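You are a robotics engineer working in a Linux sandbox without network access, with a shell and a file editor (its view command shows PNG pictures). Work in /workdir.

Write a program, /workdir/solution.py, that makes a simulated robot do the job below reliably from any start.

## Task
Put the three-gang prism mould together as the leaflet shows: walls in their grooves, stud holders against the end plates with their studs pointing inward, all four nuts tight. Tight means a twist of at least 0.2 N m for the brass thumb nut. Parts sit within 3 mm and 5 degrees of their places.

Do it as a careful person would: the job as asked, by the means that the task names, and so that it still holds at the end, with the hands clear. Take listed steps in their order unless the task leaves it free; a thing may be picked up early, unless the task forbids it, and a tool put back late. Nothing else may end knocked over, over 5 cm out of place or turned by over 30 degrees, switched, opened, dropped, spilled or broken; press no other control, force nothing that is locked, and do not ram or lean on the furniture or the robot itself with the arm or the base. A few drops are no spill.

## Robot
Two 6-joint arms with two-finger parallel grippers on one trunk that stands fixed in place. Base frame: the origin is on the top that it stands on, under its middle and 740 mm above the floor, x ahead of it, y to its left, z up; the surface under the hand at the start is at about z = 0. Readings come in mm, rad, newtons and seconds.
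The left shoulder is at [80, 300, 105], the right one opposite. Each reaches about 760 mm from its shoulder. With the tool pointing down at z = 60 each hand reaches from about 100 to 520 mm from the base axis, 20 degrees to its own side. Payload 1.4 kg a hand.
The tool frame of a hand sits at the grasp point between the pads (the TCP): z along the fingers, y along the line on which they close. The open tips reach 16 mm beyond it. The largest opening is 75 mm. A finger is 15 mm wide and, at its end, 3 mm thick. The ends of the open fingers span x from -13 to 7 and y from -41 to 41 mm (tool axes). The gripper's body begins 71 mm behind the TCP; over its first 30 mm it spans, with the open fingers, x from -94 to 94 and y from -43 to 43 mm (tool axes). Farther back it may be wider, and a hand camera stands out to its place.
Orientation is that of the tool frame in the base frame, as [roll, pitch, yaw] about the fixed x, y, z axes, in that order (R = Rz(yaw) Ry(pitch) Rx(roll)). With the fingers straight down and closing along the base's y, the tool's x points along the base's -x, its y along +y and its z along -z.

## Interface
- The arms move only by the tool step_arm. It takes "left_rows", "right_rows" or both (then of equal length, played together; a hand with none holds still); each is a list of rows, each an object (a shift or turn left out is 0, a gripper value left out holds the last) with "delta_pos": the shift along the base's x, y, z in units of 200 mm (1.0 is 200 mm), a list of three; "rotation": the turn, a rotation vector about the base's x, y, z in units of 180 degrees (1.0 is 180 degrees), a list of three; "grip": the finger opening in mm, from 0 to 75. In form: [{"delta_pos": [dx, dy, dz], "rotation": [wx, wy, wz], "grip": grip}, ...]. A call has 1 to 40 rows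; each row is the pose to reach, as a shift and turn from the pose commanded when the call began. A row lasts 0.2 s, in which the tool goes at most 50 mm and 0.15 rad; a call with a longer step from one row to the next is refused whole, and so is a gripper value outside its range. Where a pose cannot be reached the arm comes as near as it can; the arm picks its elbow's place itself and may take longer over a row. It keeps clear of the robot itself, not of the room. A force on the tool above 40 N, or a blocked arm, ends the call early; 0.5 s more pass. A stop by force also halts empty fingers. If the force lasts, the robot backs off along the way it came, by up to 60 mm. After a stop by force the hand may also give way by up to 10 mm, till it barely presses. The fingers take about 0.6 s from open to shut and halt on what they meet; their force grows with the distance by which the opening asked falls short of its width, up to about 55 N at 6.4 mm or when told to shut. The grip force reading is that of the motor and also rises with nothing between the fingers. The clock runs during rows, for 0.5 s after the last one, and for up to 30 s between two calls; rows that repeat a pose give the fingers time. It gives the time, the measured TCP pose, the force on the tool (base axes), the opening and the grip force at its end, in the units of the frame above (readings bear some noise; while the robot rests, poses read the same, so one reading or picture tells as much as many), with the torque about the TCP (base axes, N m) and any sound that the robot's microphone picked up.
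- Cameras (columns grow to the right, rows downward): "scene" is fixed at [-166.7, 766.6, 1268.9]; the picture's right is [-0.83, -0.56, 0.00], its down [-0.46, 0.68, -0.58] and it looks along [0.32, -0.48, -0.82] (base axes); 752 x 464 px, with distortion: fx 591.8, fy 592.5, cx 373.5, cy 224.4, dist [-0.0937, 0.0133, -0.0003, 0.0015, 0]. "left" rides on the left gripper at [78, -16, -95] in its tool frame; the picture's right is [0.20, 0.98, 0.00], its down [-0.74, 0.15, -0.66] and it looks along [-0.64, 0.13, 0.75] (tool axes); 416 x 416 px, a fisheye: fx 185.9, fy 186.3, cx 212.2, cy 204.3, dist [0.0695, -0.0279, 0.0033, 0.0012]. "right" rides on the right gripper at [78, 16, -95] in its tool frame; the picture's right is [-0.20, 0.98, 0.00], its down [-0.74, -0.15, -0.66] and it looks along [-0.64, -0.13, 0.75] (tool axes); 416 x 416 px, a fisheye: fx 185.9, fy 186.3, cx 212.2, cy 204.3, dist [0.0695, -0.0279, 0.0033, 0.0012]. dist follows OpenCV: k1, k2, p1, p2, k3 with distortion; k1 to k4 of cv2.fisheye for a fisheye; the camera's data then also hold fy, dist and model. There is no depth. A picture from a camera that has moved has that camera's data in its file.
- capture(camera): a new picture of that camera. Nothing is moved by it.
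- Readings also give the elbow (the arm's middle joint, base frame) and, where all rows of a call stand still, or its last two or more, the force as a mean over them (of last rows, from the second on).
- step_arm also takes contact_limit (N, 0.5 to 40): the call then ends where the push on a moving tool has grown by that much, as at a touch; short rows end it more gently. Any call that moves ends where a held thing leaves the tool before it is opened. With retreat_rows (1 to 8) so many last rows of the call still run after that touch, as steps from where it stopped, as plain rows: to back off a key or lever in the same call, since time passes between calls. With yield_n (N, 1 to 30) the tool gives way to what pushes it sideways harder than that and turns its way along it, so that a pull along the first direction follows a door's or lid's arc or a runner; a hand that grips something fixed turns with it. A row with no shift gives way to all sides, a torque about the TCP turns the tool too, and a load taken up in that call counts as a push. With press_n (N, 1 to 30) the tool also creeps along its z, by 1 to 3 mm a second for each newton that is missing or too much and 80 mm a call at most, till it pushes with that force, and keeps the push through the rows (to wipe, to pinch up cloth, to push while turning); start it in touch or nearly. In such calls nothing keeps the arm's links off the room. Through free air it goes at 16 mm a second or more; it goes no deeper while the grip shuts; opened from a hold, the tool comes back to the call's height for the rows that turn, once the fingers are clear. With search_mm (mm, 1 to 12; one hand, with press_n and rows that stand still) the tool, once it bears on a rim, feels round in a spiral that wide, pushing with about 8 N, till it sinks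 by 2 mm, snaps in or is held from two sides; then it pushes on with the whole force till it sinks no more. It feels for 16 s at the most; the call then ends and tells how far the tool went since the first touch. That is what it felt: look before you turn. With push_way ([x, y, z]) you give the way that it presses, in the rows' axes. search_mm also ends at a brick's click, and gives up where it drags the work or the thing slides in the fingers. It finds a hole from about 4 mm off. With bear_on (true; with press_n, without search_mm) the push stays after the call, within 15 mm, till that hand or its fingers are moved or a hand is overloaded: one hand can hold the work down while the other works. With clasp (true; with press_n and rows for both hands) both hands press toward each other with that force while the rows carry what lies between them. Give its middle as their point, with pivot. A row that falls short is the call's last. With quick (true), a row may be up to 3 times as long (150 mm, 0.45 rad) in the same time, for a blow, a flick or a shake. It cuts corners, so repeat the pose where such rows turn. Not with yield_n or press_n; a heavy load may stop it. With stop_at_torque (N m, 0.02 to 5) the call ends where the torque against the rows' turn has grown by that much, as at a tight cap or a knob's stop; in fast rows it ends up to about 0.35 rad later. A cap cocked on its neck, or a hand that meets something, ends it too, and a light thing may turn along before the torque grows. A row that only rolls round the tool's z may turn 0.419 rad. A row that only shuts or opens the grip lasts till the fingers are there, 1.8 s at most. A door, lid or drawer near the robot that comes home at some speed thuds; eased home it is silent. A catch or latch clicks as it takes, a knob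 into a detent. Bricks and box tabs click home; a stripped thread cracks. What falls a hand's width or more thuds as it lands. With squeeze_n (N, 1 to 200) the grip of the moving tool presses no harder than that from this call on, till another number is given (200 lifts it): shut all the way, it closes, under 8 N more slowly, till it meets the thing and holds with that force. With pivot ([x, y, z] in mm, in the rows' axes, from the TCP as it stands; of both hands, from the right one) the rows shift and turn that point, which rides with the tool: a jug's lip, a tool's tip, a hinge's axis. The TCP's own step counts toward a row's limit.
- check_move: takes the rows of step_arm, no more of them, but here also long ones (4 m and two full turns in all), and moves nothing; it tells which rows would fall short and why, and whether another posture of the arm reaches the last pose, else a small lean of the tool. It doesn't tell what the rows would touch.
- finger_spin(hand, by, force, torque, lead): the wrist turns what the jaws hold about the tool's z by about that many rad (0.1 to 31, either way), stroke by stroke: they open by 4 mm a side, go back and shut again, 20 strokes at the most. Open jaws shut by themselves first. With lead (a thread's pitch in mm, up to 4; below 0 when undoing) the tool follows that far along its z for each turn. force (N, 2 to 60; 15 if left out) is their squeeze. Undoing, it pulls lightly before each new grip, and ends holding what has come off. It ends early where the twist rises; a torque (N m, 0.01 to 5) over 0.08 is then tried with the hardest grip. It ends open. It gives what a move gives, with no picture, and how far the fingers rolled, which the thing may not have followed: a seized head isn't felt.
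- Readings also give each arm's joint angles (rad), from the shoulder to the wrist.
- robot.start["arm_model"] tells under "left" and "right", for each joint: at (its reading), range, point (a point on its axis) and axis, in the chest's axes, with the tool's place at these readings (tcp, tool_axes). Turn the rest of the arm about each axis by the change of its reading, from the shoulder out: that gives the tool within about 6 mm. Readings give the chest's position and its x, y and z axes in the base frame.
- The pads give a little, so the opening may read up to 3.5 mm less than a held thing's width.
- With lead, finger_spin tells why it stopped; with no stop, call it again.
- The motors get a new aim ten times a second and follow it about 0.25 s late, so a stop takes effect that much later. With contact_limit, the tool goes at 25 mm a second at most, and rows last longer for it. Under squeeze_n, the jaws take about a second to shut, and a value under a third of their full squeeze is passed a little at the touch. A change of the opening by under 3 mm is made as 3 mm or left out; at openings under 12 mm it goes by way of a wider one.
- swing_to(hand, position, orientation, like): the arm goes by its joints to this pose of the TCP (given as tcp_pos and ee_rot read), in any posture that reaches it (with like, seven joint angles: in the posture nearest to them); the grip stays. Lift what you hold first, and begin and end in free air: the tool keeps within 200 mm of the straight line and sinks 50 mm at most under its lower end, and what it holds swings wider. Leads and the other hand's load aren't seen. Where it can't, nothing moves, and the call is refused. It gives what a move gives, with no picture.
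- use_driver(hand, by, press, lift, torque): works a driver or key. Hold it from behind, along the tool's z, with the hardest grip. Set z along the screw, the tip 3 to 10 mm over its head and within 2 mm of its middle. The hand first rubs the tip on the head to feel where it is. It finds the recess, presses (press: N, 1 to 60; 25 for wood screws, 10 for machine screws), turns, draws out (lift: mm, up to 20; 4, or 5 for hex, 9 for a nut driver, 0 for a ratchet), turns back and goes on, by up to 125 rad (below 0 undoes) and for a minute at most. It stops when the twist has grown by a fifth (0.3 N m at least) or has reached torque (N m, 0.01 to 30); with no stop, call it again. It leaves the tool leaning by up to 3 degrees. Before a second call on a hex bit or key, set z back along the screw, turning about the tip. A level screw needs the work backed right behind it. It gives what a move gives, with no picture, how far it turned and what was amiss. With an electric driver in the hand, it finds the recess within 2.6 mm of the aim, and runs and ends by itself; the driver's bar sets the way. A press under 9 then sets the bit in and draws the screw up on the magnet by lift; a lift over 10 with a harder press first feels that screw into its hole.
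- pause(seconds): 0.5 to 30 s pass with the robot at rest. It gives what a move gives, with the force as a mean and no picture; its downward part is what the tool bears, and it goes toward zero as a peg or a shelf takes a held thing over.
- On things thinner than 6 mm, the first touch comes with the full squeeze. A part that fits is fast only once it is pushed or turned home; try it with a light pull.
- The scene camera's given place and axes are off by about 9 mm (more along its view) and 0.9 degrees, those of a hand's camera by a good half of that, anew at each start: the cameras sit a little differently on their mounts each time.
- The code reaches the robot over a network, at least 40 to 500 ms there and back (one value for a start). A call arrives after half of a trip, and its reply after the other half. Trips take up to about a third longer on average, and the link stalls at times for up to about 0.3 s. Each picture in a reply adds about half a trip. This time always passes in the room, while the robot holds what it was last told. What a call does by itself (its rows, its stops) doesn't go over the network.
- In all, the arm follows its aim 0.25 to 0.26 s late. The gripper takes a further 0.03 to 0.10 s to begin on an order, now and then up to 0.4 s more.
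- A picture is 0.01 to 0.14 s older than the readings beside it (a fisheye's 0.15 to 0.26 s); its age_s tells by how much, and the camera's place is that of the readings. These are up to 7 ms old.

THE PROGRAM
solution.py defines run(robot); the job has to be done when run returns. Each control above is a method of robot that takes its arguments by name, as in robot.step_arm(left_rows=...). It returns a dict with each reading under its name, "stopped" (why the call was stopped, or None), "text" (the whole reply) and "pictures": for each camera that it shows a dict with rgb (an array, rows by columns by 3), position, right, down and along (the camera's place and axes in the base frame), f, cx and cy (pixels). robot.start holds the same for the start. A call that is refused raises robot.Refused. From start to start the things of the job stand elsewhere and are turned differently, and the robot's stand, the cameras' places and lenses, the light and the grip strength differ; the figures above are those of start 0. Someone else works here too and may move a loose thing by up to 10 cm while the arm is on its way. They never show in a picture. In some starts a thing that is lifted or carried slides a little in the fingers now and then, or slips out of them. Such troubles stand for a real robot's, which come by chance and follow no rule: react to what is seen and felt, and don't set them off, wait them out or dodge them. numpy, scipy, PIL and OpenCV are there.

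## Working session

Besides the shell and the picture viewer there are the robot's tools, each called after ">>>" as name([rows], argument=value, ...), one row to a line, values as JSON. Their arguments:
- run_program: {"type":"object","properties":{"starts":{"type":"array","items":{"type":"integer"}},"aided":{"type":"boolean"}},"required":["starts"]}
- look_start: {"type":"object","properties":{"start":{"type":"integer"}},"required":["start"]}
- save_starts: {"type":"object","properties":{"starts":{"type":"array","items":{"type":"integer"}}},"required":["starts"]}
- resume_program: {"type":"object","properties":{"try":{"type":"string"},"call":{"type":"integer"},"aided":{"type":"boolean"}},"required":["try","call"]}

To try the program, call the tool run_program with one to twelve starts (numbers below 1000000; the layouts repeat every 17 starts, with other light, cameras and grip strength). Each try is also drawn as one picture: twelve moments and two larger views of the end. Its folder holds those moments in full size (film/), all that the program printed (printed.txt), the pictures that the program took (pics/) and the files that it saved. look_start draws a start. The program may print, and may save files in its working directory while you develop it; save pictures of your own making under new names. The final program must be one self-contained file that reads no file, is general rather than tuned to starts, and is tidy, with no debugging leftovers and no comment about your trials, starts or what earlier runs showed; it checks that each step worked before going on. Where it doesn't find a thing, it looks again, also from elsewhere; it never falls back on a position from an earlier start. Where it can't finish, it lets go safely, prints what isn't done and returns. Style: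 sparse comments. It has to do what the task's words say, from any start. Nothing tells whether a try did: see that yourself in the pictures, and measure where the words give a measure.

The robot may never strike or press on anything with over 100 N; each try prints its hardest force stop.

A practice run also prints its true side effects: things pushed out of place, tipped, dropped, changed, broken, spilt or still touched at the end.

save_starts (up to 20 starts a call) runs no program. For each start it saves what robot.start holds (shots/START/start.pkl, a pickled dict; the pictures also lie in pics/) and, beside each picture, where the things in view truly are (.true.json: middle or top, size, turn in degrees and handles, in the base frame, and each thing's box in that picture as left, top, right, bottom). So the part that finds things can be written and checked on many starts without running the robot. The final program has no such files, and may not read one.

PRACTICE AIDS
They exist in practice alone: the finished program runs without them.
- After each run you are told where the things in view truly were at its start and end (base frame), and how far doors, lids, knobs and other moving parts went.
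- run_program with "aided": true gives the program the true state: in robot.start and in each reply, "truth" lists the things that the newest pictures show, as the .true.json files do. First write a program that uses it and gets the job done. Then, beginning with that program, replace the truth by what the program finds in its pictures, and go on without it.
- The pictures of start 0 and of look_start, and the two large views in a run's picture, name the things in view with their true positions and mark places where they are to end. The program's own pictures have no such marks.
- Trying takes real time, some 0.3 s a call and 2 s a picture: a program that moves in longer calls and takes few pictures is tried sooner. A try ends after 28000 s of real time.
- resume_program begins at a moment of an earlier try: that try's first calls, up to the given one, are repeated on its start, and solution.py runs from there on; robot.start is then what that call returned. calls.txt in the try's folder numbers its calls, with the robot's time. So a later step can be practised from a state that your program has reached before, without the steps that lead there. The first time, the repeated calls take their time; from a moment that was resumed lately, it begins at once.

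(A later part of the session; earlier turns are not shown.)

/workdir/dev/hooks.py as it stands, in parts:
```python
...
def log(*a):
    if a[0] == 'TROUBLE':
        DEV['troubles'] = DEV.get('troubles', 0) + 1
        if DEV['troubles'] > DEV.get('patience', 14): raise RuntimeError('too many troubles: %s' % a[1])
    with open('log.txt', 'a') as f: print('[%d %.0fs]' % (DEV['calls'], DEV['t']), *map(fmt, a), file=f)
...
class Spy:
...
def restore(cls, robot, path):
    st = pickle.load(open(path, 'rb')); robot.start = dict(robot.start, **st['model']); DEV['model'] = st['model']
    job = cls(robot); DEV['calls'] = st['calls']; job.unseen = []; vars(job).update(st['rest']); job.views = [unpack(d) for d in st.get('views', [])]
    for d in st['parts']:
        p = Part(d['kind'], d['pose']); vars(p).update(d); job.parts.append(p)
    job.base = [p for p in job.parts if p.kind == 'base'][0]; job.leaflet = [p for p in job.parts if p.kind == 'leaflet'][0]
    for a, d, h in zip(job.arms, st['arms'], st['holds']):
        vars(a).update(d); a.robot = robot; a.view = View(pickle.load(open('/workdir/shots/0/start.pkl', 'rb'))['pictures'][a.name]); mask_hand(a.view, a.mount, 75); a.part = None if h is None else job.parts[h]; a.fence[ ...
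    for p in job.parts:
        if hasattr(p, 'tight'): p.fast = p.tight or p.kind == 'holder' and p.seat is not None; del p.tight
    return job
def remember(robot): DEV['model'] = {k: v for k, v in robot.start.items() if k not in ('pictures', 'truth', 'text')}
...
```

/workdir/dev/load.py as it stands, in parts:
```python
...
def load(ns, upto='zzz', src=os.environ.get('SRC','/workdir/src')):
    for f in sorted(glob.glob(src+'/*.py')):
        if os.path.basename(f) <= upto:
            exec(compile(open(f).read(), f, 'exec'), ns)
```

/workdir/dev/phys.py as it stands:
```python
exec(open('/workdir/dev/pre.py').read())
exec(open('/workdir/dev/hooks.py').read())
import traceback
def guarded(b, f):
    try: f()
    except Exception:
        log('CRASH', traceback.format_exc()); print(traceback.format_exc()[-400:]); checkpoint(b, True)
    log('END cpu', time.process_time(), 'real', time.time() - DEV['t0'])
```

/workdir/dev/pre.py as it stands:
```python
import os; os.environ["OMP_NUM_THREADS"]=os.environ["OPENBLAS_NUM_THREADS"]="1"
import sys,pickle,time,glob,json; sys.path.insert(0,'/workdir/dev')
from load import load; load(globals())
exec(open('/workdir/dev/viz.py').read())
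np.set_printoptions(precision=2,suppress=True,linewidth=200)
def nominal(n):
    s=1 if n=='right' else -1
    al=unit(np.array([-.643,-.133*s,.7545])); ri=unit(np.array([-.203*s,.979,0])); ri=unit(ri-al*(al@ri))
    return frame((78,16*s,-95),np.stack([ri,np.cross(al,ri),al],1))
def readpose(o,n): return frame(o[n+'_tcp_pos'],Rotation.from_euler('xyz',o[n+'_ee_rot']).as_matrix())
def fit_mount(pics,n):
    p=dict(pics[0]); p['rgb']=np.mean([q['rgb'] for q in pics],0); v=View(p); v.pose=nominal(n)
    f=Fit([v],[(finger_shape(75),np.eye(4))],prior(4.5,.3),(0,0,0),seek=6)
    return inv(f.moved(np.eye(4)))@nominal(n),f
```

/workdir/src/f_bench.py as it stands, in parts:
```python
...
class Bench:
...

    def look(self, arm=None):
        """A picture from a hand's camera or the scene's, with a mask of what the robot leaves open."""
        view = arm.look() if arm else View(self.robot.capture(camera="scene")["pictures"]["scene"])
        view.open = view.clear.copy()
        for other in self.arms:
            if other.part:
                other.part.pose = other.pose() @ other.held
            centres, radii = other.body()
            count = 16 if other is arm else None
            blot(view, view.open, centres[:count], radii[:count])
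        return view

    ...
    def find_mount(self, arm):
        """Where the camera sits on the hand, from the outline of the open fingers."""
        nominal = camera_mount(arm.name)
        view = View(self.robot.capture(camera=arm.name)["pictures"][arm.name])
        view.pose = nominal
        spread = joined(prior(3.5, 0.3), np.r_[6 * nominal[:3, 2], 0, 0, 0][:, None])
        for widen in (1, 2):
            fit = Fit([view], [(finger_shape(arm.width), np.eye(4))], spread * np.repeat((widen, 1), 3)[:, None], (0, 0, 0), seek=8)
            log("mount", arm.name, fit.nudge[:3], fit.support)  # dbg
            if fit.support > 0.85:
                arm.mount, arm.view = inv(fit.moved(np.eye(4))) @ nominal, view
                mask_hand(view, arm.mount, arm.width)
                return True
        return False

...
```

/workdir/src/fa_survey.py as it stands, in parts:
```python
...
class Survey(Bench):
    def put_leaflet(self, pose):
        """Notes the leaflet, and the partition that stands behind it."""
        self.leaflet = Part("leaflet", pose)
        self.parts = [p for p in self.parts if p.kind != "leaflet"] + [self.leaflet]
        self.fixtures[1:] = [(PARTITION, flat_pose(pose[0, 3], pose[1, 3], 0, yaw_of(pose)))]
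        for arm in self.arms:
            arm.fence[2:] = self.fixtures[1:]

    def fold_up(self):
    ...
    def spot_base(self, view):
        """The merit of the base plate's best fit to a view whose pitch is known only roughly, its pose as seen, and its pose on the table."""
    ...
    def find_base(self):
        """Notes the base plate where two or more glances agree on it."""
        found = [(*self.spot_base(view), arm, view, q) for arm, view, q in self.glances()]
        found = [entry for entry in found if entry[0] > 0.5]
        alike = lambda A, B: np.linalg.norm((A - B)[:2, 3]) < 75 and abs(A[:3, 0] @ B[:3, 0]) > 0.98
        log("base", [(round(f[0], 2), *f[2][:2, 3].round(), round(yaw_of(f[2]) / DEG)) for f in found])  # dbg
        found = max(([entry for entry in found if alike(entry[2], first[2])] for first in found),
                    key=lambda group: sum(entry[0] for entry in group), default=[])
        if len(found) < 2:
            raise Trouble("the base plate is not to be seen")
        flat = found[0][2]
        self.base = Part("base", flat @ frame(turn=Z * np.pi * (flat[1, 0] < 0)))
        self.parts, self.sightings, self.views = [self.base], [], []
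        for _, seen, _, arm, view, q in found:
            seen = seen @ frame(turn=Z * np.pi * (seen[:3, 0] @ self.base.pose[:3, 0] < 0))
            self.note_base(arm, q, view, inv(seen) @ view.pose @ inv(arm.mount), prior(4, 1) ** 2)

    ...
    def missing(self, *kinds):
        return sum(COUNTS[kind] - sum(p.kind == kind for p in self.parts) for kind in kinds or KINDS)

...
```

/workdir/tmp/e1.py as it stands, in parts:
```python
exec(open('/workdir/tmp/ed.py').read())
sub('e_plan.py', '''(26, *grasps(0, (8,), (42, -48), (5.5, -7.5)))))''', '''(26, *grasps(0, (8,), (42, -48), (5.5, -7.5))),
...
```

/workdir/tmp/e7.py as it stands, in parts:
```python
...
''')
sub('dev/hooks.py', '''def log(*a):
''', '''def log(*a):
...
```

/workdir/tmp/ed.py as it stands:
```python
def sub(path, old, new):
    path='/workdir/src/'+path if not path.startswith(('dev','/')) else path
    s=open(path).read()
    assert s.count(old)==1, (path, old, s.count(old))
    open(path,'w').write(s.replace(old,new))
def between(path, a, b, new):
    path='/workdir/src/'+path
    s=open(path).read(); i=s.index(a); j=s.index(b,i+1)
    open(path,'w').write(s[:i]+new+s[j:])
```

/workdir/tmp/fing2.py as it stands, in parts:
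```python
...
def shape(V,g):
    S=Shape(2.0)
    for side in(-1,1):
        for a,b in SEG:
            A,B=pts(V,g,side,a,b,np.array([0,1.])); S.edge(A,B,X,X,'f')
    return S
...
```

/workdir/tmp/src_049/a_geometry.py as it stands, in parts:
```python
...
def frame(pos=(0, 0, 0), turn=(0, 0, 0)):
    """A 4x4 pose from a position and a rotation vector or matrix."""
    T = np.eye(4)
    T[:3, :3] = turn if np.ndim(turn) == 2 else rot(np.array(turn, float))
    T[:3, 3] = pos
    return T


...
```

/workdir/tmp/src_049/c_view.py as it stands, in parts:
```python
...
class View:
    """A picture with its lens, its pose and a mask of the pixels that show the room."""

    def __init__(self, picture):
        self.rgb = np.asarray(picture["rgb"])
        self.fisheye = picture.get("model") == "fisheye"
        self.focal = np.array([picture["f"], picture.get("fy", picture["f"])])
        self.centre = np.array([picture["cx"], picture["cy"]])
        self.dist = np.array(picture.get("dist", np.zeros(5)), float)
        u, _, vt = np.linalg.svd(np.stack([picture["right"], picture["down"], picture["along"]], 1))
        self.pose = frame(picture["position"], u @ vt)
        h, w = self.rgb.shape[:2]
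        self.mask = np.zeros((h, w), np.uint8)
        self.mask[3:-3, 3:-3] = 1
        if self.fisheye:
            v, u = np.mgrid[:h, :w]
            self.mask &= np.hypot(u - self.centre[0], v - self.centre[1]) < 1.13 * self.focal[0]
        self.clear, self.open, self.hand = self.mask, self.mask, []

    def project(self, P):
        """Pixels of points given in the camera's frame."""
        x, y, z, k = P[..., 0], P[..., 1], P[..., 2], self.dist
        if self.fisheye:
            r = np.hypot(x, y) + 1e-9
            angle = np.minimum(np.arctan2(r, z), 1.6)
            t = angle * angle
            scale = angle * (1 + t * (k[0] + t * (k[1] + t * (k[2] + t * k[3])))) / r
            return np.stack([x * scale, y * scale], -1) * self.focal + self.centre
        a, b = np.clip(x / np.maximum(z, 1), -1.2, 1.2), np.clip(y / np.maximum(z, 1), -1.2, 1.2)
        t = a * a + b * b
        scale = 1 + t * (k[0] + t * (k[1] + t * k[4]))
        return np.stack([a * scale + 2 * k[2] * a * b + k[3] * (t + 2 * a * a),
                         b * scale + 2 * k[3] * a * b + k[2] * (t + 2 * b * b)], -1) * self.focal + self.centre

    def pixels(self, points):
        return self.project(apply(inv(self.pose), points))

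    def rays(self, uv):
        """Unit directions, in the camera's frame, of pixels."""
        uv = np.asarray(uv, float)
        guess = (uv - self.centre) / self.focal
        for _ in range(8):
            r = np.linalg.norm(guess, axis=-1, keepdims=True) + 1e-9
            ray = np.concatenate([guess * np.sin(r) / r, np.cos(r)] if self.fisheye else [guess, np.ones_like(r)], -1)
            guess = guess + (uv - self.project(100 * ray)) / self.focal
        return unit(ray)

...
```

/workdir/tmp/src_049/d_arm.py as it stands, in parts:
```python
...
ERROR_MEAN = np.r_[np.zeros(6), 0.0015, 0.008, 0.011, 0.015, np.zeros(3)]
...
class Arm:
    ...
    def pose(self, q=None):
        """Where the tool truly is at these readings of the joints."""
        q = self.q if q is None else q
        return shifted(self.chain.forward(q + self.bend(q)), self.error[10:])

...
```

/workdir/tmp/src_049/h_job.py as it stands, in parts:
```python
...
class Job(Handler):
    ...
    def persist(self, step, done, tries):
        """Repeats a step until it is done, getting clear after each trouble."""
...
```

```bash
cd /workdir; cat src/d_arm.py; cat dev/build.py
```

```text
# ---------------------------------------------------------------- one arm

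DOWN = np.diag([-1.0, 1.0, -1.0])
STIFFNESS = np.array([80.0, 80.0, 80.0, 10.0, 10.0, 10.0])
FRICTION = np.array([6, 11, 10, 7, 7, 7]) / 1000
# Joint offsets (rad), give of the four loaded joints (rad per N m) and shift of the arm's foot (mm).
ERROR_MEAN = np.r_[np.zeros(6), 0.0015, 0.008, 0.011, 0.015, np.zeros(3)]
ERROR_SPREAD = np.r_[0.02, 0.02, 0.03, 0.045, 0.035, 0.035, 0.002, 0.004, 0.008, 0.01, 8, 5, 6]
PARKING = 0.7
MAST = np.array([[(-45, -45, 0), (45, 45, 900)]], float)
# The room round the arms' feet and behind the mast that the robot keeps its hands out of.
GUARDED = np.array([box for y in (-300, 300) for box in ([(0, y - 60, 0), (120, y + 60, 150)], [(16, y - 118, 0), (104, y + 118, 58)])]
                   + [[(-600, -100, 0), (-110, 100, 900)]], float)
PARKED_ARM = np.array([[(-240, -68, 140), (195, 68, 460)], [(-110, -68, 0), (60, 68, 140)]], float)


class Trouble(Exception):
    """A step did not work out."""


class Blocked(Trouble):
    """A move was not begun, for want of room."""


def camera_mount(name):
    side = 1 if name == "right" else -1
    along = unit(np.array([-0.643, -0.133 * side, 0.7545]))
    right = np.array([-0.203 * side, 0.979, 0])
    right = unit(right - along * (along @ right))
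    return frame((78, 16 * side, -95), np.stack([right, np.cross(along, right), along], 1))


class Arm:
    """Moves an arm by its joints, and corrects its readings by a model of its errors that pictures teach."""

    def __init__(self, robot, name):
        self.robot, self.name = robot, name
        self.side = 1 if name == "left" else -1
        chest = frame(robot.start["chest position"], np.array(robot.start["chest axes"], float).T)
        self.chain = Chain(robot.start["arm_model"][name], chest)
        self.error = ERROR_MEAN.copy()
        self.mount = camera_mount(name)
        self.take(None, None)
        self.view = None
        self.opening = 75.0
        foot = self.chain.point[0] * (1, 1, 0)
        self.home = self.chain.inverse(frame(foot, Z * self.side * PARKING) @ frame((138, 0, 180), rot(-0.55 * Y) @ DOWN))[0]
        self.fence = [(PARKED_ARM, frame(foot * (1, -1, 0), -Z * self.side * PARKING)), (MAST, np.eye(4))]
        self.keep_out = [self.fence[0], (GUARDED, np.eye(4))]
        self.parked, self.adrift = True, False
        self.note(robot.start)
        self.aim = self.q.copy()

    def note(self, reply):
        read = lambda key: reply[self.name + key]
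        pose = frame(read("_tcp_pos"), Rotation.from_euler("xyz", read("_ee_rot")).as_matrix())
        q = np.array(read("_joint angles"), float)[self.chain.used]
        trust = np.repeat((0.0007 / 0.15, 0.0007 / 0.001), 3)
        J = trust[:, None] * self.chain.jacobian(q)
        self.q = q + np.linalg.solve(J.T @ J + np.eye(6), J.T @ (trust * gap(self.chain.forward(q), pose)))
        self.width, self.force = read("_gripper_width"), np.array(read("_contact_force"), float)
        self.reply = reply

    def call(self, control, **arguments):
        try:
            self.note(getattr(self.robot, control)(**arguments))
        except self.robot.Refused as refusal:
            raise Trouble("the %s arm refused a move (%s)" % (self.name, refusal))

    def torques(self, q, own=True):
        """Gravity's torque on each joint (N m) from the load and, if asked, the arm's own weight."""
        points, axes = self.chain.joints(q)
        tool = self.chain.forward(q)
        weights = [(apply(tool, self.load[1]), self.load[0], 6)]
        if own:
            weights += [(points[..., 1:3, :].mean(-2), 1.2, 2), (points[..., 2:4, :].mean(-2), 1.0, 3), (points[..., 3, :], 0.45, 4),
                        (apply(tool, (-44, 0, -166)), 0.4, 5), (apply(tool, (-35, 0, -100)), 0.9, 6)]
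        return sum(np.sum(axes * np.cross(at[..., None, :] - points, -0.00981 * mass * Z), -1) * (np.arange(6) < borne)
                   for at, mass, borne in weights)

    def bend(self, q):
        return self.error[:6] + np.r_[0, self.error[6:10], 0] * self.torques(q)

    def pose(self, q=None):
        """Where the tool truly is at these readings of the joints."""
        q = self.q if q is None else q
        return shifted(self.chain.forward(q + self.bend(q)), self.error[10:])

    def error_slope(self, q):
        J = self.chain.jacobian(q + self.bend(q))
        return np.hstack([J, (J * self.torques(q))[:, 1:5], np.eye(6)[:, :3]])

    def solve(self, T):
        """Joint readings for a batch of tool poses, and the room (rad) that is left to the joints' stops."""
        true, stretch, _ = self.chain.inverse(shifted(T, -self.error[10:]))
        q = true - self.bend(true - self.bend(true))
        low, high = self.chain.range.T
        low = np.maximum(low, np.where(np.arange(6) == 2, self.chain.straight + 0.2, low))
        room = np.minimum(q - low, high - q).min(-1)
        return q, np.where(stretch > 1, room, stretch / 200 - 0.2)

    def posture(self, T):
        """Joint readings for a tool pose, which must be in reach or no farther out of it than the hand is now."""
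        q, room = self.solve(T)
        if room < min(self.solve(self.pose())[1], 0) - 0.03:
            raise Blocked("a place is out of the %s arm's reach" % self.name)
        return q

    def hover(self, T, spare):
        """Joint readings for a tool pose, or for one so much higher if that is in reach."""
        q, room = self.solve(shifted(T, Z * spare))
        return q if room > 0.02 else self.posture(T)

    def stretched(self, q):
        """From 0 to 1, how near the arm is to full stretch, where it moves and feels least well."""
        return ramp(q[..., 2] - self.chain.straight, 0.85, 0.4)

    def bones(self, q):
        """Points along the turntable, the upper arm, the forearm (eight each) and the wrist."""
        points = np.moveaxis(self.chain.joints(q)[0] + self.error[10:], -2, 0)
        return np.concatenate([np.linspace(a, b, n, axis=-2) for a, b, n in zip(points, points[1:], (8, 8, 8, 3))], -2)

    def body(self):
        """Balls that cover the arm and its hand."""
        bones, hand = self.bones(self.q), hand_balls(self.name, self.opening)
        return np.vstack([bones, apply(self.pose(), hand[:, :3])]), np.r_[np.full(len(bones), 48), hand[:, 3] + 6]

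    def elbow_room(self, q):
        """For each posture, the least gap of the arm to the other arm, the mast and the partition, and of the hand to its own arm."""
        bones, hand = self.bones(q), hand_balls(self.name, self.opening)[-22:]
        own = np.linalg.norm(apply(self.pose(q), hand[:, :3])[:, :, None] - bones[:, None, 4:15], axis=-1) - hand[:, 3:] - 42
        return np.minimum(clearance(bones[:, 8:], 40, self.fence), own.min((1, 2)))

    def aim_for(self, q):
        """The command under which the joints come to these readings with the load."""
        return q - self.torques(q, own=False) / STIFFNESS

    def drag(self, q):
        """How far the joints trail their command by friction."""
        return FRICTION + 0.15 * np.abs(self.aim_for(q) - q)

    def strides(self, path):
        """The length of each step of a path: its shift in mm, or a like measure of its turn."""
        steps = np.diff(self.chain.forward(path), axis=0)
        return np.maximum(np.linalg.norm(steps[:, :3, 3], axis=1), 219 * np.linalg.norm(steps[:, :3, :3], axis=(1, 2)))

    def play(self, aims, grip=None, **options):
        """Commands these joint angles, one to a row, and one opening or one for each row; False if the arm fell short or met the torque it was to stop at."""
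        knots = np.vstack([self.aim, np.clip(np.atleast_2d(aims), *(self.chain.range + (0.01, -0.01)).T)])
        counts = 1 + (self.strides(knots) / (128 if options.get("quick") else 43)).astype(int)
        aims = np.vstack([np.linspace(a, b, count + 1)[1:] for a, b, count in zip(knots, knots[1:], counts)])
        while len(aims):
            start = self.chain.forward(self.aim)
            steps = np.array([gap(start, T) for T in self.chain.forward(aims[:40])])
            for step, before in zip(steps[1:, 3:], steps[:, 3:]):
                step -= 2 * np.pi * unit(step) * (np.linalg.norm(step - before) > np.pi)
            rows = [dict(delta_pos=list(d[:3] / 200), rotation=list(d[3:] / np.pi)) for d in steps]
            for row, opening in zip(rows, () if grip is None else np.atleast_1d(grip)):
                row["grip"] = self.opening = float(opening)
            self.call("step_arm", **{self.name + "_rows": rows}, **options)
            self.aim, aims = aims[len(steps) - 1], aims[len(steps):]
            stopped = self.reply["stopped"]
            if stopped or "out of reach" in self.reply["text"]:
                self.anchor(self.aim_for(self.q))
                if stopped and "stop_at_torque" not in options:
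                    raise Trouble(stopped)
                return False
        if self.adrift:
            self.anchor(self.aim)
        return True

    def glide(self, aims, speed=200.0, rest=0, **options):
        """Commands a path through these joint angles that starts and ends gently (speed in mm/s)."""
        knots = np.vstack([self.aim, aims])
        t = np.linspace(0, len(knots) - 1, 20 * len(knots))
        path = np.stack([np.interp(t, np.arange(len(knots)), column) for column in knots.T], 1)
        length = np.r_[0, np.cumsum(self.strides(path) + 1e-9)]
        count = int(np.ceil(length[-1] / (0.2 * speed))) + (2 if length[-1] > 0.2 * speed else 0)
        pace = np.minimum(1, np.minimum(np.arange(count) + 0.6, np.arange(count)[::-1] + 0.6) / 2)
        marks = np.cumsum(pace) / pace.sum() * length[-1]
        rows = np.stack([np.interp(marks, length, column) for column in path.T], 1)
        return self.play(np.vstack([rows] + [rows[-1]] * rest), **options)

    def follow(self, tools, speed):
        """Takes the tool on from the first of these poses through the others, leading each joint by its friction."""
        path = np.array([self.posture(T) for T in tools])
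        self.glide((self.aim_for(path) + 0.9 * self.drag(path) * np.sign(np.gradient(path, axis=0)))[1:], speed, rest=1)

    def anchor(self, aim):
        """Gives an absolute command, after a call that has moved the command by itself; if that is refused, it is tried after the next move."""
        aim = np.clip(aim, *(self.chain.range + (0.01, -0.01)).T)
        T = self.chain.forward(aim)
        try:
            self.call("swing_to", hand=self.name, position=list(T[:3, 3]), like=list(self.reply[self.name + "_joint angles"]),
                      orientation=list(Rotation.from_matrix(T[:3, :3]).as_euler("xyz")))
            self.aim, self.adrift = aim, False
        except Trouble:
            self.aim, self.adrift = self.q, True

    def press(self, aims, force):
        """Commands these joint angles while pushing down, and then rests on what it has met."""
        self.play(aims, press_n=force, push_way=[0, 0, -1])
        self.anchor(self.q)

    def grip(self, opening, squeeze=200):
        self.play([self.aim] * np.size(opening), opening, squeeze_n=squeeze)

    def take(self, part, held):
        """Notes what the hand carries, and its pose in the tool's frame."""
        self.part, self.held, self.taken = part, held, held
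        self.load = (KINDS[part.kind].mass, apply(held, middle_of(part.kind))) if part else (0.0, np.zeros(3))

    def look(self):
        view = View(self.robot.capture(camera=self.name)["pictures"][self.name])
        view.pose = self.pose() @ self.mount
        mask_hand(view, self.mount, self.width)
        self.view = view
        return view
import glob,sys
head='''"""Puts the three-gang prism mould together.

The arms are calibrated on the base plate, the bench is surveyed with the hand cameras, and each part is then picked,
lined up and set in by fitting its edges to close pictures. The order is end plates, walls, stud holders, bars, nuts.
"""
'''
body=''.join(l for f in sorted(glob.glob('/workdir/src/*.py')) for l in open(f) if not l.rstrip().endswith('# dbg'))
open(sys.argv[1] if len(sys.argv)>1 else '/workdir/solution.py','w').write(head+body)
```

```bash
cd /workdir; cat > tmp/e60.py <<'E'
exec(open('/workdir/tmp/ed.py').read())
f='src/c_view.py'
sub(f,'''    """A picture with its lens, its pose and a mask of the pixels that show the room."""

    def __init__(self, picture):
        self.rgb = np.asarray(picture["rgb"])
        self.fisheye = picture.get("model") == "fisheye"
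        self.focal = np.array([picture["f"], picture.get("fy", picture["f"])])
        self.centre = np.array([picture["cx"], picture["cy"]])
        self.dist = np.array(picture.get("dist", np.zeros(5)), float)
        u, _, vt = np.linalg.svd(np.stack([picture["right"], picture["down"], picture["along"]], 1))
        self.pose = frame(picture["position"], u @ vt)
        h, w = self.rgb.shape[:2]
        self.mask = np.zeros((h, w), np.uint8)
        self.mask[3:-3, 3:-3] = 1
        if self.fisheye:
            v, u = np.mgrid[:h, :w]
            self.mask &= np.hypot(u - self.centre[0], v - self.centre[1]) < 1.13 * self.focal[0]
''','''    """A hand camera's picture with its fisheye lens, its pose and a mask of the pixels that show the room."""

    def __init__(self, picture, pose):
        self.rgb, self.pose = np.asarray(picture["rgb"]), pose
        self.focal = np.array([picture["f"], picture["fy"]])
        self.centre = np.array([picture["cx"], picture["cy"]])
        self.dist = np.array(picture["dist"], float)
        v, u = np.indices(self.rgb.shape[:2])
        self.mask = np.zeros(v.shape, np.uint8)
        self.mask[3:-3, 3:-3] = 1
        self.mask &= np.hypot(u - self.centre[0], v - self.centre[1]) < 1.13 * self.focal[0]
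''')
between(f,'''        if self.fisheye:
            r = np.hypot(x, y)''','''
    def pixels(''','''        r = np.hypot(x, y) + 1e-9
        angle = np.minimum(np.arctan2(r, z), 1.6)
        t = angle * angle
        scale = angle * (1 + t * (k[0] + t * (k[1] + t * (k[2] + t * k[3])))) / r
        return np.stack([x * scale, y * scale], -1) * self.focal + self.centre
''')
sub(f,'''np.cos(r)] if self.fisheye else [guess, np.ones_like(r)], -1)''','''np.cos(r)], -1)''')
f='src/d_arm.py'
sub(f,'''        view = View(self.robot.capture(camera=self.name)["pictures"][self.name])
        view.pose = self.pose() @ self.mount
''','''        view = View(self.robot.capture(camera=self.name)["pictures"][self.name], self.pose() @ self.mount)
''')
f='src/f_bench.py'
sub(f,'''    def look(self, arm=None):
        """A picture from a hand's camera or the scene's, with a mask of what the robot leaves open."""
        view = arm.look() if arm else View(self.robot.capture(camera="scene")["pictures"]["scene"])
''','''    def look(self, arm):
        """A picture from a hand's camera, with a mask of what the robot leaves open."""
        view = arm.look()
''')
sub(f,'''        view = View(self.robot.capture(camera=arm.name)["pictures"][arm.name])
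        view.pose = nominal
''','''        view = View(self.robot.capture(camera=arm.name)["pictures"][arm.name], nominal)
''')
f='src/fa_survey.py'
sub(f,'''        found = [(*self.spot_base(view), arm''','''        for arm in self.arms:
            arm.error = ERROR_MEAN.copy()
        found = [(*self.spot_base(view), arm''')
sub('dev/hooks.py',"['pictures'][a.name]); mask_hand","['pictures'][a.name], np.eye(4)); mask_hand")
E
cat tmp/ed.py; python3 tmp/e60.py; sed -n 12,50p src/c_view.py; grep -n "View(" src/*.py dev/*.py | head -20
```

```text
def sub(path, old, new):
    path='/workdir/src/'+path if not path.startswith(('dev','/')) else path
    s=open(path).read()
    assert s.count(old)==1, (path, old, s.count(old))
    open(path,'w').write(s.replace(old,new))
def between(path, a, b, new):
    path='/workdir/src/'+path
    s=open(path).read(); i=s.index(a); j=s.index(b,i+1)
    open(path,'w').write(s[:i]+new+s[j:])

class View:
    """A picture with its lens, its pose and a mask of the pixels that show the room."""

    def __init__(self, picture):
        self.rgb = np.asarray(picture["rgb"])
        self.fisheye = picture.get("model") == "fisheye"
        self.focal = np.array([picture["f"], picture.get("fy", picture["f"])])
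        self.centre = np.array([picture["cx"], picture["cy"]])
        self.dist = np.array(picture.get("dist", np.zeros(5)), float)
        u, _, vt = np.linalg.svd(np.stack([picture["right"], picture["down"], picture["along"]], 1))
        self.pose = frame(picture["position"], u @ vt)
        h, w = self.rgb.shape[:2]
        self.mask = np.zeros((h, w), np.uint8)
        self.mask[3:-3, 3:-3] = 1
        if self.fisheye:
            v, u = np.mgrid[:h, :w]
            self.mask &= np.hypot(u - self.centre[0], v - self.centre[1]) < 1.13 * self.focal[0]
        self.clear, self.open, self.hand = self.mask, self.mask, []

    def project(self, P):
        """Pixels of points given in the camera's frame."""
        x, y, z, k = P[..., 0], P[..., 1], P[..., 2], self.dist
        if self.fisheye:
            r = np.hypot(x, y) + 1e-9
            angle = np.minimum(np.arctan2(r, z), 1.6)
            t = angle * angle
            scale = angle * (1 + t * (k[0] + t * (k[1] + t * (k[2] + t * k[3])))) / r
            return np.stack([x * scale, y * scale], -1) * self.focal + self.centre
        a, b = np.clip(x / np.maximum(z, 1), -1.2, 1.2), np.clip(y / np.maximum(z, 1), -1.2, 1.2)
        t = a * a + b * b
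        scale = 1 + t * (k[0] + t * (k[1] + t * k[4]))
        return np.stack([a * scale + 2 * k[2] * a * b + k[3] * (t + 2 * a * a),
                         b * scale + 2 * k[3] * a * b + k[2] * (t + 2 * b * b)], -1) * self.focal + self.centre

    def pixels(self, points):
        return self.project(apply(inv(self.pose), points))

    def rays(self, uv):
src/d_arm.py:216:        view = View(self.robot.capture(camera=self.name)["pictures"][self.name])
src/f_bench.py:45:        view = arm.look() if arm else View(self.robot.capture(camera="scene")["pictures"]["scene"])
src/f_bench.py:159:        view = View(self.robot.capture(camera=arm.name)["pictures"][arm.name])
dev/hooks.py:67:        vars(a).update(d); a.robot = robot; a.view = View(pickle.load(open('/workdir/shots/0/start.pkl', 'rb'))['pictures'][a.name]); mask_hand(a.view, a.mount, 75); a.part = None if h is None else job.parts[h]; a.fence[2:] = job.fixtures[1:]
dev/pre.py:12:    p=dict(pics[0]); p['rgb']=np.mean([q['rgb'] for q in pics],0); v=View(p); v.pose=nominal(n)Traceback (most recent call last):
  File "/workdir/tmp/e60.py", line 3, in <module>
    sub(f,'''    """A picture with its lens, its pose and a mask of the pixels that show the room."""
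    ~~~^^^^^^^^^^^^^^^^^^^^^^^^^^^^^^^^^^^^^^^^^^^^^^^^^^^^^^^^^^^^^^^^^^^^^^^^^^^^^^^^^^^^^^^^^^^^^^
    
    
    ...<24 lines>...
            self.mask &= np.hypot(u - self.centre[0], v - self.centre[1]) < 1.13 * self.focal[0]
            ^^^^^^^^^^^^^^^^^^^^^^^^^^^^^^^^^^^^^^^^^^^^^^^^^^^^^^^^^^^^^^^^^^^^^^^^^^^^^^^^^^^^
    ''')
    ^^^^
  File "<string>", line 3, in sub
FileNotFoundError: [Errno 2] No such file or directory: '/workdir/src/src/c_view.py'
```

```bash
cd /workdir; python3 - <<'E'
import glob,json,collections,pickle
c=collections.Counter(); fs=[]
for d in glob.glob('runs/*/pics')+glob.glob('shots/*/pics'):
    for n in ('left','right'):
        g=sorted(glob.glob(d+'/*%s.json'%n))
        if g:
            j=json.load(open(g[0])); c[(j.get('model'),'fy' in j,len(j.get('dist',[])))]+=1; fs.append(j['f'])
print(c,min(fs),max(fs))
E
sed -i "s#'src/#'#" tmp/e60.py; python3 tmp/e60.py; sed -n 12,50p src/c_view.py
```

```text
Counter({('fisheye', True, 4): 254}) 185.9 185.9

class View:
    """A hand camera's picture with its fisheye lens, its pose and a mask of the pixels that show the room."""

    def __init__(self, picture, pose):
        self.rgb, self.pose = np.asarray(picture["rgb"]), pose
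        self.focal = np.array([picture["f"], picture["fy"]])
        self.centre = np.array([picture["cx"], picture["cy"]])
        self.dist = np.array(picture["dist"], float)
        v, u = np.indices(self.rgb.shape[:2])
        self.mask = np.zeros(v.shape, np.uint8)
        self.mask[3:-3, 3:-3] = 1
        self.mask &= np.hypot(u - self.centre[0], v - self.centre[1]) < 1.13 * self.focal[0]
        self.clear, self.open, self.hand = self.mask, self.mask, []

    def project(self, P):
        """Pixels of points given in the camera's frame."""
        x, y, z, k = P[..., 0], P[..., 1], P[..., 2], self.dist
        r = np.hypot(x, y) + 1e-9
        angle = np.minimum(np.arctan2(r, z), 1.6)
        t = angle * angle
        scale = angle * (1 + t * (k[0] + t * (k[1] + t * (k[2] + t * k[3])))) / r
        return np.stack([x * scale, y * scale], -1) * self.focal + self.centre

    def pixels(self, points):
        return self.project(apply(inv(self.pose), points))

    def rays(self, uv):
        """Unit directions, in the camera's frame, of pixels."""
        uv = np.asarray(uv, float)
        guess = (uv - self.centre) / self.focal
        for _ in range(8):
            r = np.linalg.norm(guess, axis=-1, keepdims=True) + 1e-9
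            ray = np.concatenate([guess * np.sin(r) / r, np.cos(r)], -1)
            guess = guess + (uv - self.project(100 * ray)) / self.focal
        return unit(ray)

    def shows(self, uv, mask):
        h, w = mask.shape
```

```bash
cd /workdir; cat > solution.py <<'E'
exec(open('/workdir/dev/phys.py').read())
def run(robot):
    remember(robot); b = Job(Spy(robot))
    def go():
        b.persist(b.prepare, lambda: b.top and not b.unseen, 3)
        log('MISSING', b.missing(), [p.kind for p in b.parts])
    guarded(b, go)
E
```

```text
(no output)
```

>>> run_program(starts=[76,54,64,120,77,82], aided=true)

```text
start 76: the program ran to its end; ended at 151 s after 78 calls; force stops 0; side effects: none; picture: runs/051_start76/film.png
truly, at the start (base frame, mm): studded base plate middle [383.0, 91.0, 34.0], turned -93.0 degrees; grooved end plate middle [322.0, 568.0, 20.0], turned -109.0 degrees; grooved end plate middle [258.0, 482.0, 20.0], turned 71.0 degrees; mould wall middle [225.0, 271.0, 20.0], turned -106.0 degrees; mould wall middle [308.0, 332.0, 20.0], turned -91.0 degrees; mould wall middle [372.0, 332.0, 20.0], turned -75.0 degrees; mould wall middle [488.0, 482.0, 20.0], turned -48.0 degrees; brass stud holder middle [236.0, -183.0, 28.0], turned -83.0 degrees; brass stud holder middle [243.0, -243.0, 28.0], turned -83.0 degrees; brass stud holder middle [250.0, -302.0, 28.0], turned -83.0 degrees; brass stud holder middle [306.0, -160.0, 28.0], turned 97.0 degrees; brass stud holder middle [313.0, -219.0, 28.0], turned 97.0 degrees; brass stud holder middle [320.0, -279.0, 28.0], turned 97.0 degrees; blue clamp bar middle [326.0, -476.0, 5.0], turned 85.0 degrees; blue clamp bar middle [390.0, -381.0, 5.0], turned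 -89.0 degrees; brass thumb nut middle [163.0, 158.0, 8.0], turned 21.0 degrees
truly, at the end (base frame, mm): studded base plate middle [383.0, 91.0, 34.0], turned -93.0 degrees; grooved end plate middle [322.0, 568.0, 20.0], turned -109.0 degrees; grooved end plate middle [258.0, 482.0, 20.0], turned 71.0 degrees; mould wall middle [225.0, 271.0, 20.0], turned -106.0 degrees; mould wall middle [308.0, 332.0, 20.0], turned -91.0 degrees; mould wall middle [372.0, 332.0, 20.0], turned -75.0 degrees; mould wall middle [488.0, 482.0, 20.0], turned -48.0 degrees; brass stud holder middle [236.0, -183.0, 28.0], turned -83.0 degrees; brass stud holder middle [243.0, -243.0, 28.0], turned -83.0 degrees; brass stud holder middle [250.0, -302.0, 28.0], turned -83.0 degrees; brass stud holder middle [306.0, -160.0, 28.0], turned 97.0 degrees; brass stud holder middle [313.0, -219.0, 28.0], turned 97.0 degrees; brass stud holder middle [320.0, -279.0, 28.0], turned 97.0 degrees; blue clamp bar middle [326.0, -476.0, 5.0], turned 85.0 degrees; blue clamp bar middle [390.0, -381.0, 5.0], turned -89.0 degrees; brass thumb nut middle [163.0, 158.0, 8.0], turned 21.0 degrees

start 54: the program ran to its end; ended at 195 s after 84 calls; force stops 0; side effects: none; picture: runs/051_start54/film.png
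truly, at the start (base frame, mm): studded base plate middle [385.0, -78.0, 34.0], turned -84.0 degrees; grooved end plate middle [397.0, 420.0, 20.0], turned 52.0 degrees; grooved end plate middle [231.0, 317.0, 20.0], turned 84.0 degrees; mould wall middle [217.0, 189.0, 20.0], turned -82.0 degrees; mould wall middle [288.0, 167.0, 20.0], turned -108.0 degrees; mould wall middle [361.0, 164.0, 20.0], turned -85.0 degrees; mould wall middle [531.0, 253.0, 20.0], turned -120.0 degrees; brass stud holder middle [304.0, -280.0, 28.0], turned -88.0 degrees; brass stud holder middle [306.0, -340.0, 28.0], turned -88.0 degrees; brass stud holder middle [307.0, -400.0, 28.0], turned -88.0 degrees; brass stud holder middle [376.0, -263.0, 28.0], turned 92.0 degrees; brass stud holder middle [377.0, -323.0, 28.0], turned 92.0 degrees; brass stud holder middle [435.0, -348.0, 12.0], turned 160.0 degrees; blue clamp bar middle [443.0, -501.0, 5.0], turned -92.0 degrees; blue clamp bar middle [182.0, -573.0, 5.0], turned 7.0 degrees; brass thumb nut middle [137.0, -57.0, 8.0], turned -148.0 degrees
truly, at the end (base frame, mm): studded base plate middle [385.0, -78.0, 34.0], turned -84.0 degrees; grooved end plate middle [397.0, 420.0, 20.0], turned 52.0 degrees; grooved end plate middle [231.0, 317.0, 20.0], turned 84.0 degrees; mould wall middle [217.0, 189.0, 20.0], turned -82.0 degrees; mould wall middle [288.0, 167.0, 20.0], turned -108.0 degrees; mould wall middle [361.0, 164.0, 20.0], turned -85.0 degrees; mould wall middle [531.0, 253.0, 20.0], turned -120.0 degrees; brass stud holder middle [304.0, -280.0, 28.0], turned -88.0 degrees; brass stud holder middle [306.0, -340.0, 28.0], turned -88.0 degrees; brass stud holder middle [307.0, -400.0, 28.0], turned -88.0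 degrees; brass stud holder middle [376.0, -263.0, 28.0], turned 92.0 degrees; brass stud holder middle [377.0, -323.0, 28.0], turned 92.0 degrees; brass stud holder middle [435.0, -348.0, 12.0], turned 160.0 degrees; blue clamp bar middle [443.0, -501.0, 5.0], turned -92.0 degrees; blue clamp bar middle [182.0, -573.0, 5.0], turned 7.0 degrees; brass thumb nut middle [137.0, -57.0, 8.0], turned -148.0 degrees

start 64: the program ran to its end; ended at 233 s after 89 calls; force stops 0; side effects: none; picture: runs/051_start64/film.png
truly, at the start (base frame, mm): studded base plate middle [349.0, -23.0, 34.0], turned -88.0 degrees; grooved end plate middle [318.0, 466.0, 20.0], turned -67.0 degrees; grooved end plate middle [388.0, 395.0, 20.0], turned 95.0 degrees; mould wall middle [243.0, 212.0, 20.0], turned -95.0 degrees; mould wall middle [387.0, 245.0, 20.0], turned -88.0 degrees; mould wall middle [326.0, 250.0, 20.0], turned -102.0 degrees; mould wall middle [506.0, 307.0, 20.0], turned 21.0 degrees; brass stud holder middle [276.0, -214.0, 28.0], turned -118.0 degrees; brass stud holder middle [248.0, -268.0, 28.0], turned -118.0 degrees; brass stud holder middle [220.0, -321.0, 28.0], turned -118.0 degrees; brass stud holder middle [347.0, -235.0, 28.0], turned 62.0 degrees; brass stud holder middle [319.0, -288.0, 28.0], turned 62.0 degrees; brass stud holder middle [291.0, -341.0, 28.0], turned 62.0 degrees; blue clamp bar middle [300.0, -429.0, 5.0], turned 88.0 degrees; blue clamp bar middle [284.0, -551.0, 5.0], turned 127.0 degrees; brass thumb nut middle [88.0, 117.0, 8.0], turned 102.0 degrees
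truly, at the end (base frame, mm): studded base plate middle [349.0, -23.0, 34.0], turned -88.0 degrees; grooved end plate middle [318.0, 466.0, 20.0], turned -67.0 degrees; grooved end plate middle [388.0, 395.0, 20.0], turned 95.0 degrees; mould wall middle [243.0, 212.0, 20.0], turned -95.0 degrees; mould wall middle [387.0, 245.0, 20.0], turned -88.0 degrees; mould wall middle [326.0, 250.0, 20.0], turned -102.0 degrees; mould wall middle [506.0, 307.0, 20.0], turned 21.0 degrees; brass stud holder middle [276.0, -214.0, 28.0], turned -118.0 degrees; brass stud holder middle [248.0, -268.0, 28.0], turned -118.0 degrees; brass stud holder middle [220.0, -321.0, 28.0], turned -118.0 degrees; brass stud holder middle [347.0, -235.0, 28.0], turned 62.0 degrees; brass stud holder middle [319.0, -288.0, 28.0], turned 62.0 degrees; brass stud holder middle [291.0, -341.0, 28.0], turned 62.0 degrees; blue clamp bar middle [300.0, -429.0, 5.0], turned 88.0 degrees; blue clamp bar middle [284.0, -551.0, 5.0], turned 127.0 degrees; brass thumb nut middle [88.0, 117.0, 8.0], turned 102.0 degrees

start 120: the program ran to its end; ended at 219 s after 98 calls; force stops 0; side effects: none; picture: runs/051_start120/film.png
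truly, at the start (base frame, mm): studded base plate middle [401.0, 137.0, 34.0], turned -139.0 degrees; grooved end plate middle [713.0, 519.0, 20.0], turned 61.0 degrees; grooved end plate middle [693.0, 444.0, 20.0], turned 49.0 degrees; mould wall middle [492.0, 458.0, 20.0], turned -155.0 degrees; mould wall middle [546.0, 399.0, 20.0], turned -136.0 degrees; mould wall middle [567.0, 313.0, 20.0], turned -132.0 degrees; mould wall middle [715.0, 258.0, 20.0], turned 168.0 degrees; brass stud holder middle [137.0, 232.0, 20.0], turned 159.0 degrees; brass stud holder middle [149.0, 12.0, 28.0], turned -139.0 degrees; brass stud holder middle [104.0, -28.0, 28.0], turned -139.0 degrees; brass stud holder middle [207.0, -33.0, 28.0], turned 41.0 degrees; brass stud holder middle [162.0, -72.0, 28.0], turned 41.0 degrees; blue clamp bar middle [189.0, -180.0, 5.0], turned 141.0 degrees; blue clamp bar middle [-41.0, -87.0, 5.0], turned 45.0 degrees; brass thumb nut middle [345.0, 411.0, 8.0], turned 59.0 degrees; brass thumb nut middle [234.0, 308.0, 8.0], turned -81.0 degrees
truly, at the end (base frame, mm): studded base plate middle [401.0, 137.0, 34.0], turned -139.0 degrees; grooved end plate middle [713.0, 519.0, 20.0], turned 61.0 degrees; grooved end plate middle [693.0, 444.0, 20.0], turned 49.0 degrees; mould wall middle [492.0, 458.0, 20.0], turned -155.0 degrees; mould wall middle [546.0, 399.0, 20.0], turned -136.0 degrees; mould wall middle [567.0, 313.0, 20.0], turned -132.0 degrees; mould wall middle [715.0, 258.0, 20.0], turned 168.0 degrees; brass stud holder middle [137.0, 232.0, 20.0], turned 159.0 degrees; brass stud holder middle [149.0, 12.0, 28.0], turned -139.0 degrees; brass stud holder middle [104.0, -28.0, 28.0], turned -139.0 degrees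; brass stud holder middle [253.0, 6.0, 28.0], turned 41.0 degrees; brass stud holder middle [207.0, -33.0, 28.0], turned 41.0 degrees; brass stud holder middle [162.0, -72.0, 28.0], turned 41.0 degrees; blue clamp bar middle [189.0, -180.0, 5.0], turned 141.0 degrees; blue clamp bar middle [-41.0, -87.0, 5.0], turned 45.0 degrees; brass thumb nut middle [345.0, 411.0, 8.0], turned 59.0 degrees

start 77: the program ran to its end; ended at 210 s after 89 calls; force stops 0; side effects: none; picture: runs/051_start77/film.png
truly, at the start (base frame, mm): studded base plate middle [328.0, -38.0, 34.0], turned -79.0 degrees; grooved end plate middle [164.0, 449.0, 20.0], turned -107.0 degrees; grooved end plate middle [356.0, 400.0, 20.0], turned 87.0 degrees; mould wall middle [146.0, 207.0, 20.0], turned -96.0 degrees; mould wall middle [229.0, 221.0, 20.0], turned -88.0 degrees; mould wall middle [338.0, 258.0, 20.0], turned -58.0 degrees; mould wall middle [445.0, 238.0, 20.0], turned -93.0 degrees; brass stud holder middle [246.0, -250.0, 28.0], turned -84.0 degrees; brass stud holder middle [252.0, -310.0, 28.0], turned -84.0 degrees; brass stud holder middle [258.0, -370.0, 28.0], turned -84.0 degrees; brass stud holder middle [316.0, -228.0, 28.0], turned 96.0 degrees; brass stud holder middle [322.0, -288.0, 28.0], turned 96.0 degrees; brass stud holder middle [328.0, -348.0, 28.0], turned 96.0 degrees; blue clamp bar middle [465.0, -439.0, 5.0], turned 112.0 degrees; blue clamp bar middle [264.0, -490.0, 5.0], turned 106.0 degrees; brass thumb nut middle [38.0, 138.0, 8.0], turned -66.0 degrees
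truly, at the end (base frame, mm): studded base plate middle [328.0, -38.0, 34.0], turned -79.0 degrees; grooved end plate middle [164.0, 449.0, 20.0], turned -107.0 degrees; grooved end plate middle [356.0, 400.0, 20.0], turned 87.0 degrees; mould wall middle [146.0, 207.0, 20.0], turned -96.0 degrees; mould wall middle [229.0, 221.0, 20.0], turned -88.0 degrees; mould wall middle [338.0, 258.0, 20.0], turned -58.0 degrees; mould wall middle [445.0, 238.0, 20.0], turned -93.0 degrees; brass stud holder middle [258.0, -370.0, 28.0], turned -84.0 degrees; brass stud holder middle [328.0, -348.0, 28.0], turned 96.0 degrees; blue clamp bar middle [465.0, -439.0, 5.0], turned 112.0 degrees; blue clamp bar middle [264.0, -490.0, 5.0], turned 106.0 degrees; brass thumb nut middle [38.0, 138.0, 8.0], turned -66.0 degrees; brass thumb nut middle [105.0, -7.0, 8.0], turned -76.0 degrees; brass thumb nut middle [109.0, -62.0, 8.0], turned -71.0 degrees; brass thumb nut middle [152.0, -118.0, 8.0], turned -110.0 degrees

start 82: the program ran to its end; ended at 193 s after 84 calls; force stops 0; side effects: none; picture: runs/051_start82/film.png
truly, at the start (base frame, mm): studded base plate middle [341.0, -90.0, 34.0], turned -90.0 degrees; grooved end plate middle [272.0, 408.0, 20.0], turned 121.0 degrees; grooved end plate middle [281.0, 316.0, 20.0], turned 96.0 degrees; mould wall middle [115.0, 62.0, 20.0], turned -115.0 degrees; mould wall middle [265.0, 193.0, 20.0], turned -81.0 degrees; mould wall middle [323.0, 154.0, 20.0], turned -98.0 degrees; mould wall middle [508.0, 280.0, 20.0], turned -139.0 degrees; brass stud holder middle [252.0, -286.0, 28.0], turned -91.0 degrees; brass stud holder middle [252.0, -346.0, 28.0], turned -91.0 degrees; brass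 stud holder middle [167.0, -400.0, 20.0], turned 130.0 degrees; brass stud holder middle [324.0, -272.0, 28.0], turned 89.0 degrees; brass stud holder middle [435.0, -285.0, 20.0], turned -64.0 degrees; brass stud holder middle [444.0, -437.0, 20.0], turned -179.0 degrees; blue clamp bar middle [438.0, -524.0, 5.0], turned -86.0 degrees; blue clamp bar middle [346.0, -625.0, 5.0], turned -124.0 degrees; brass thumb nut middle [192.0, 53.0, 8.0], turned -91.0 degrees
truly, at the end (base frame, mm): studded base plate middle [341.0, -90.0, 34.0], turned -90.0 degrees; grooved end plate middle [272.0, 408.0, 20.0], turned 121.0 degrees; grooved end plate middle [281.0, 316.0, 20.0], turned 96.0 degrees; mould wall middle [115.0, 62.0, 20.0], turned -115.0 degrees; mould wall middle [265.0, 193.0, 20.0], turned -81.0 degrees; mould wall middle [508.0, 280.0, 20.0], turned -139.0 degrees; brass stud holder middle [252.0, -286.0, 28.0], turned -91.0 degrees; brass stud holder middle [252.0, -346.0, 28.0], turned -91.0 degrees; brass stud holder middle [167.0, -400.0, 20.0], turned 130.0 degrees; brass stud holder middle [324.0, -272.0, 28.0], turned 89.0 degrees; brass stud holder middle [435.0, -285.0, 20.0], turned -64.0 degrees; brass stud holder middle [444.0, -437.0, 20.0], turned -179.0 degrees; blue clamp bar middle [438.0, -524.0, 5.0], turned -86.0 degrees; blue clamp bar middle [346.0, -625.0, 5.0], turned -124.0 degrees; brass thumb nut middle [192.0, 53.0, 8.0], turned -91.0 degrees; brass thumb nut middle [155.0, -116.0, 8.0], turned -73.0 degrees
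```

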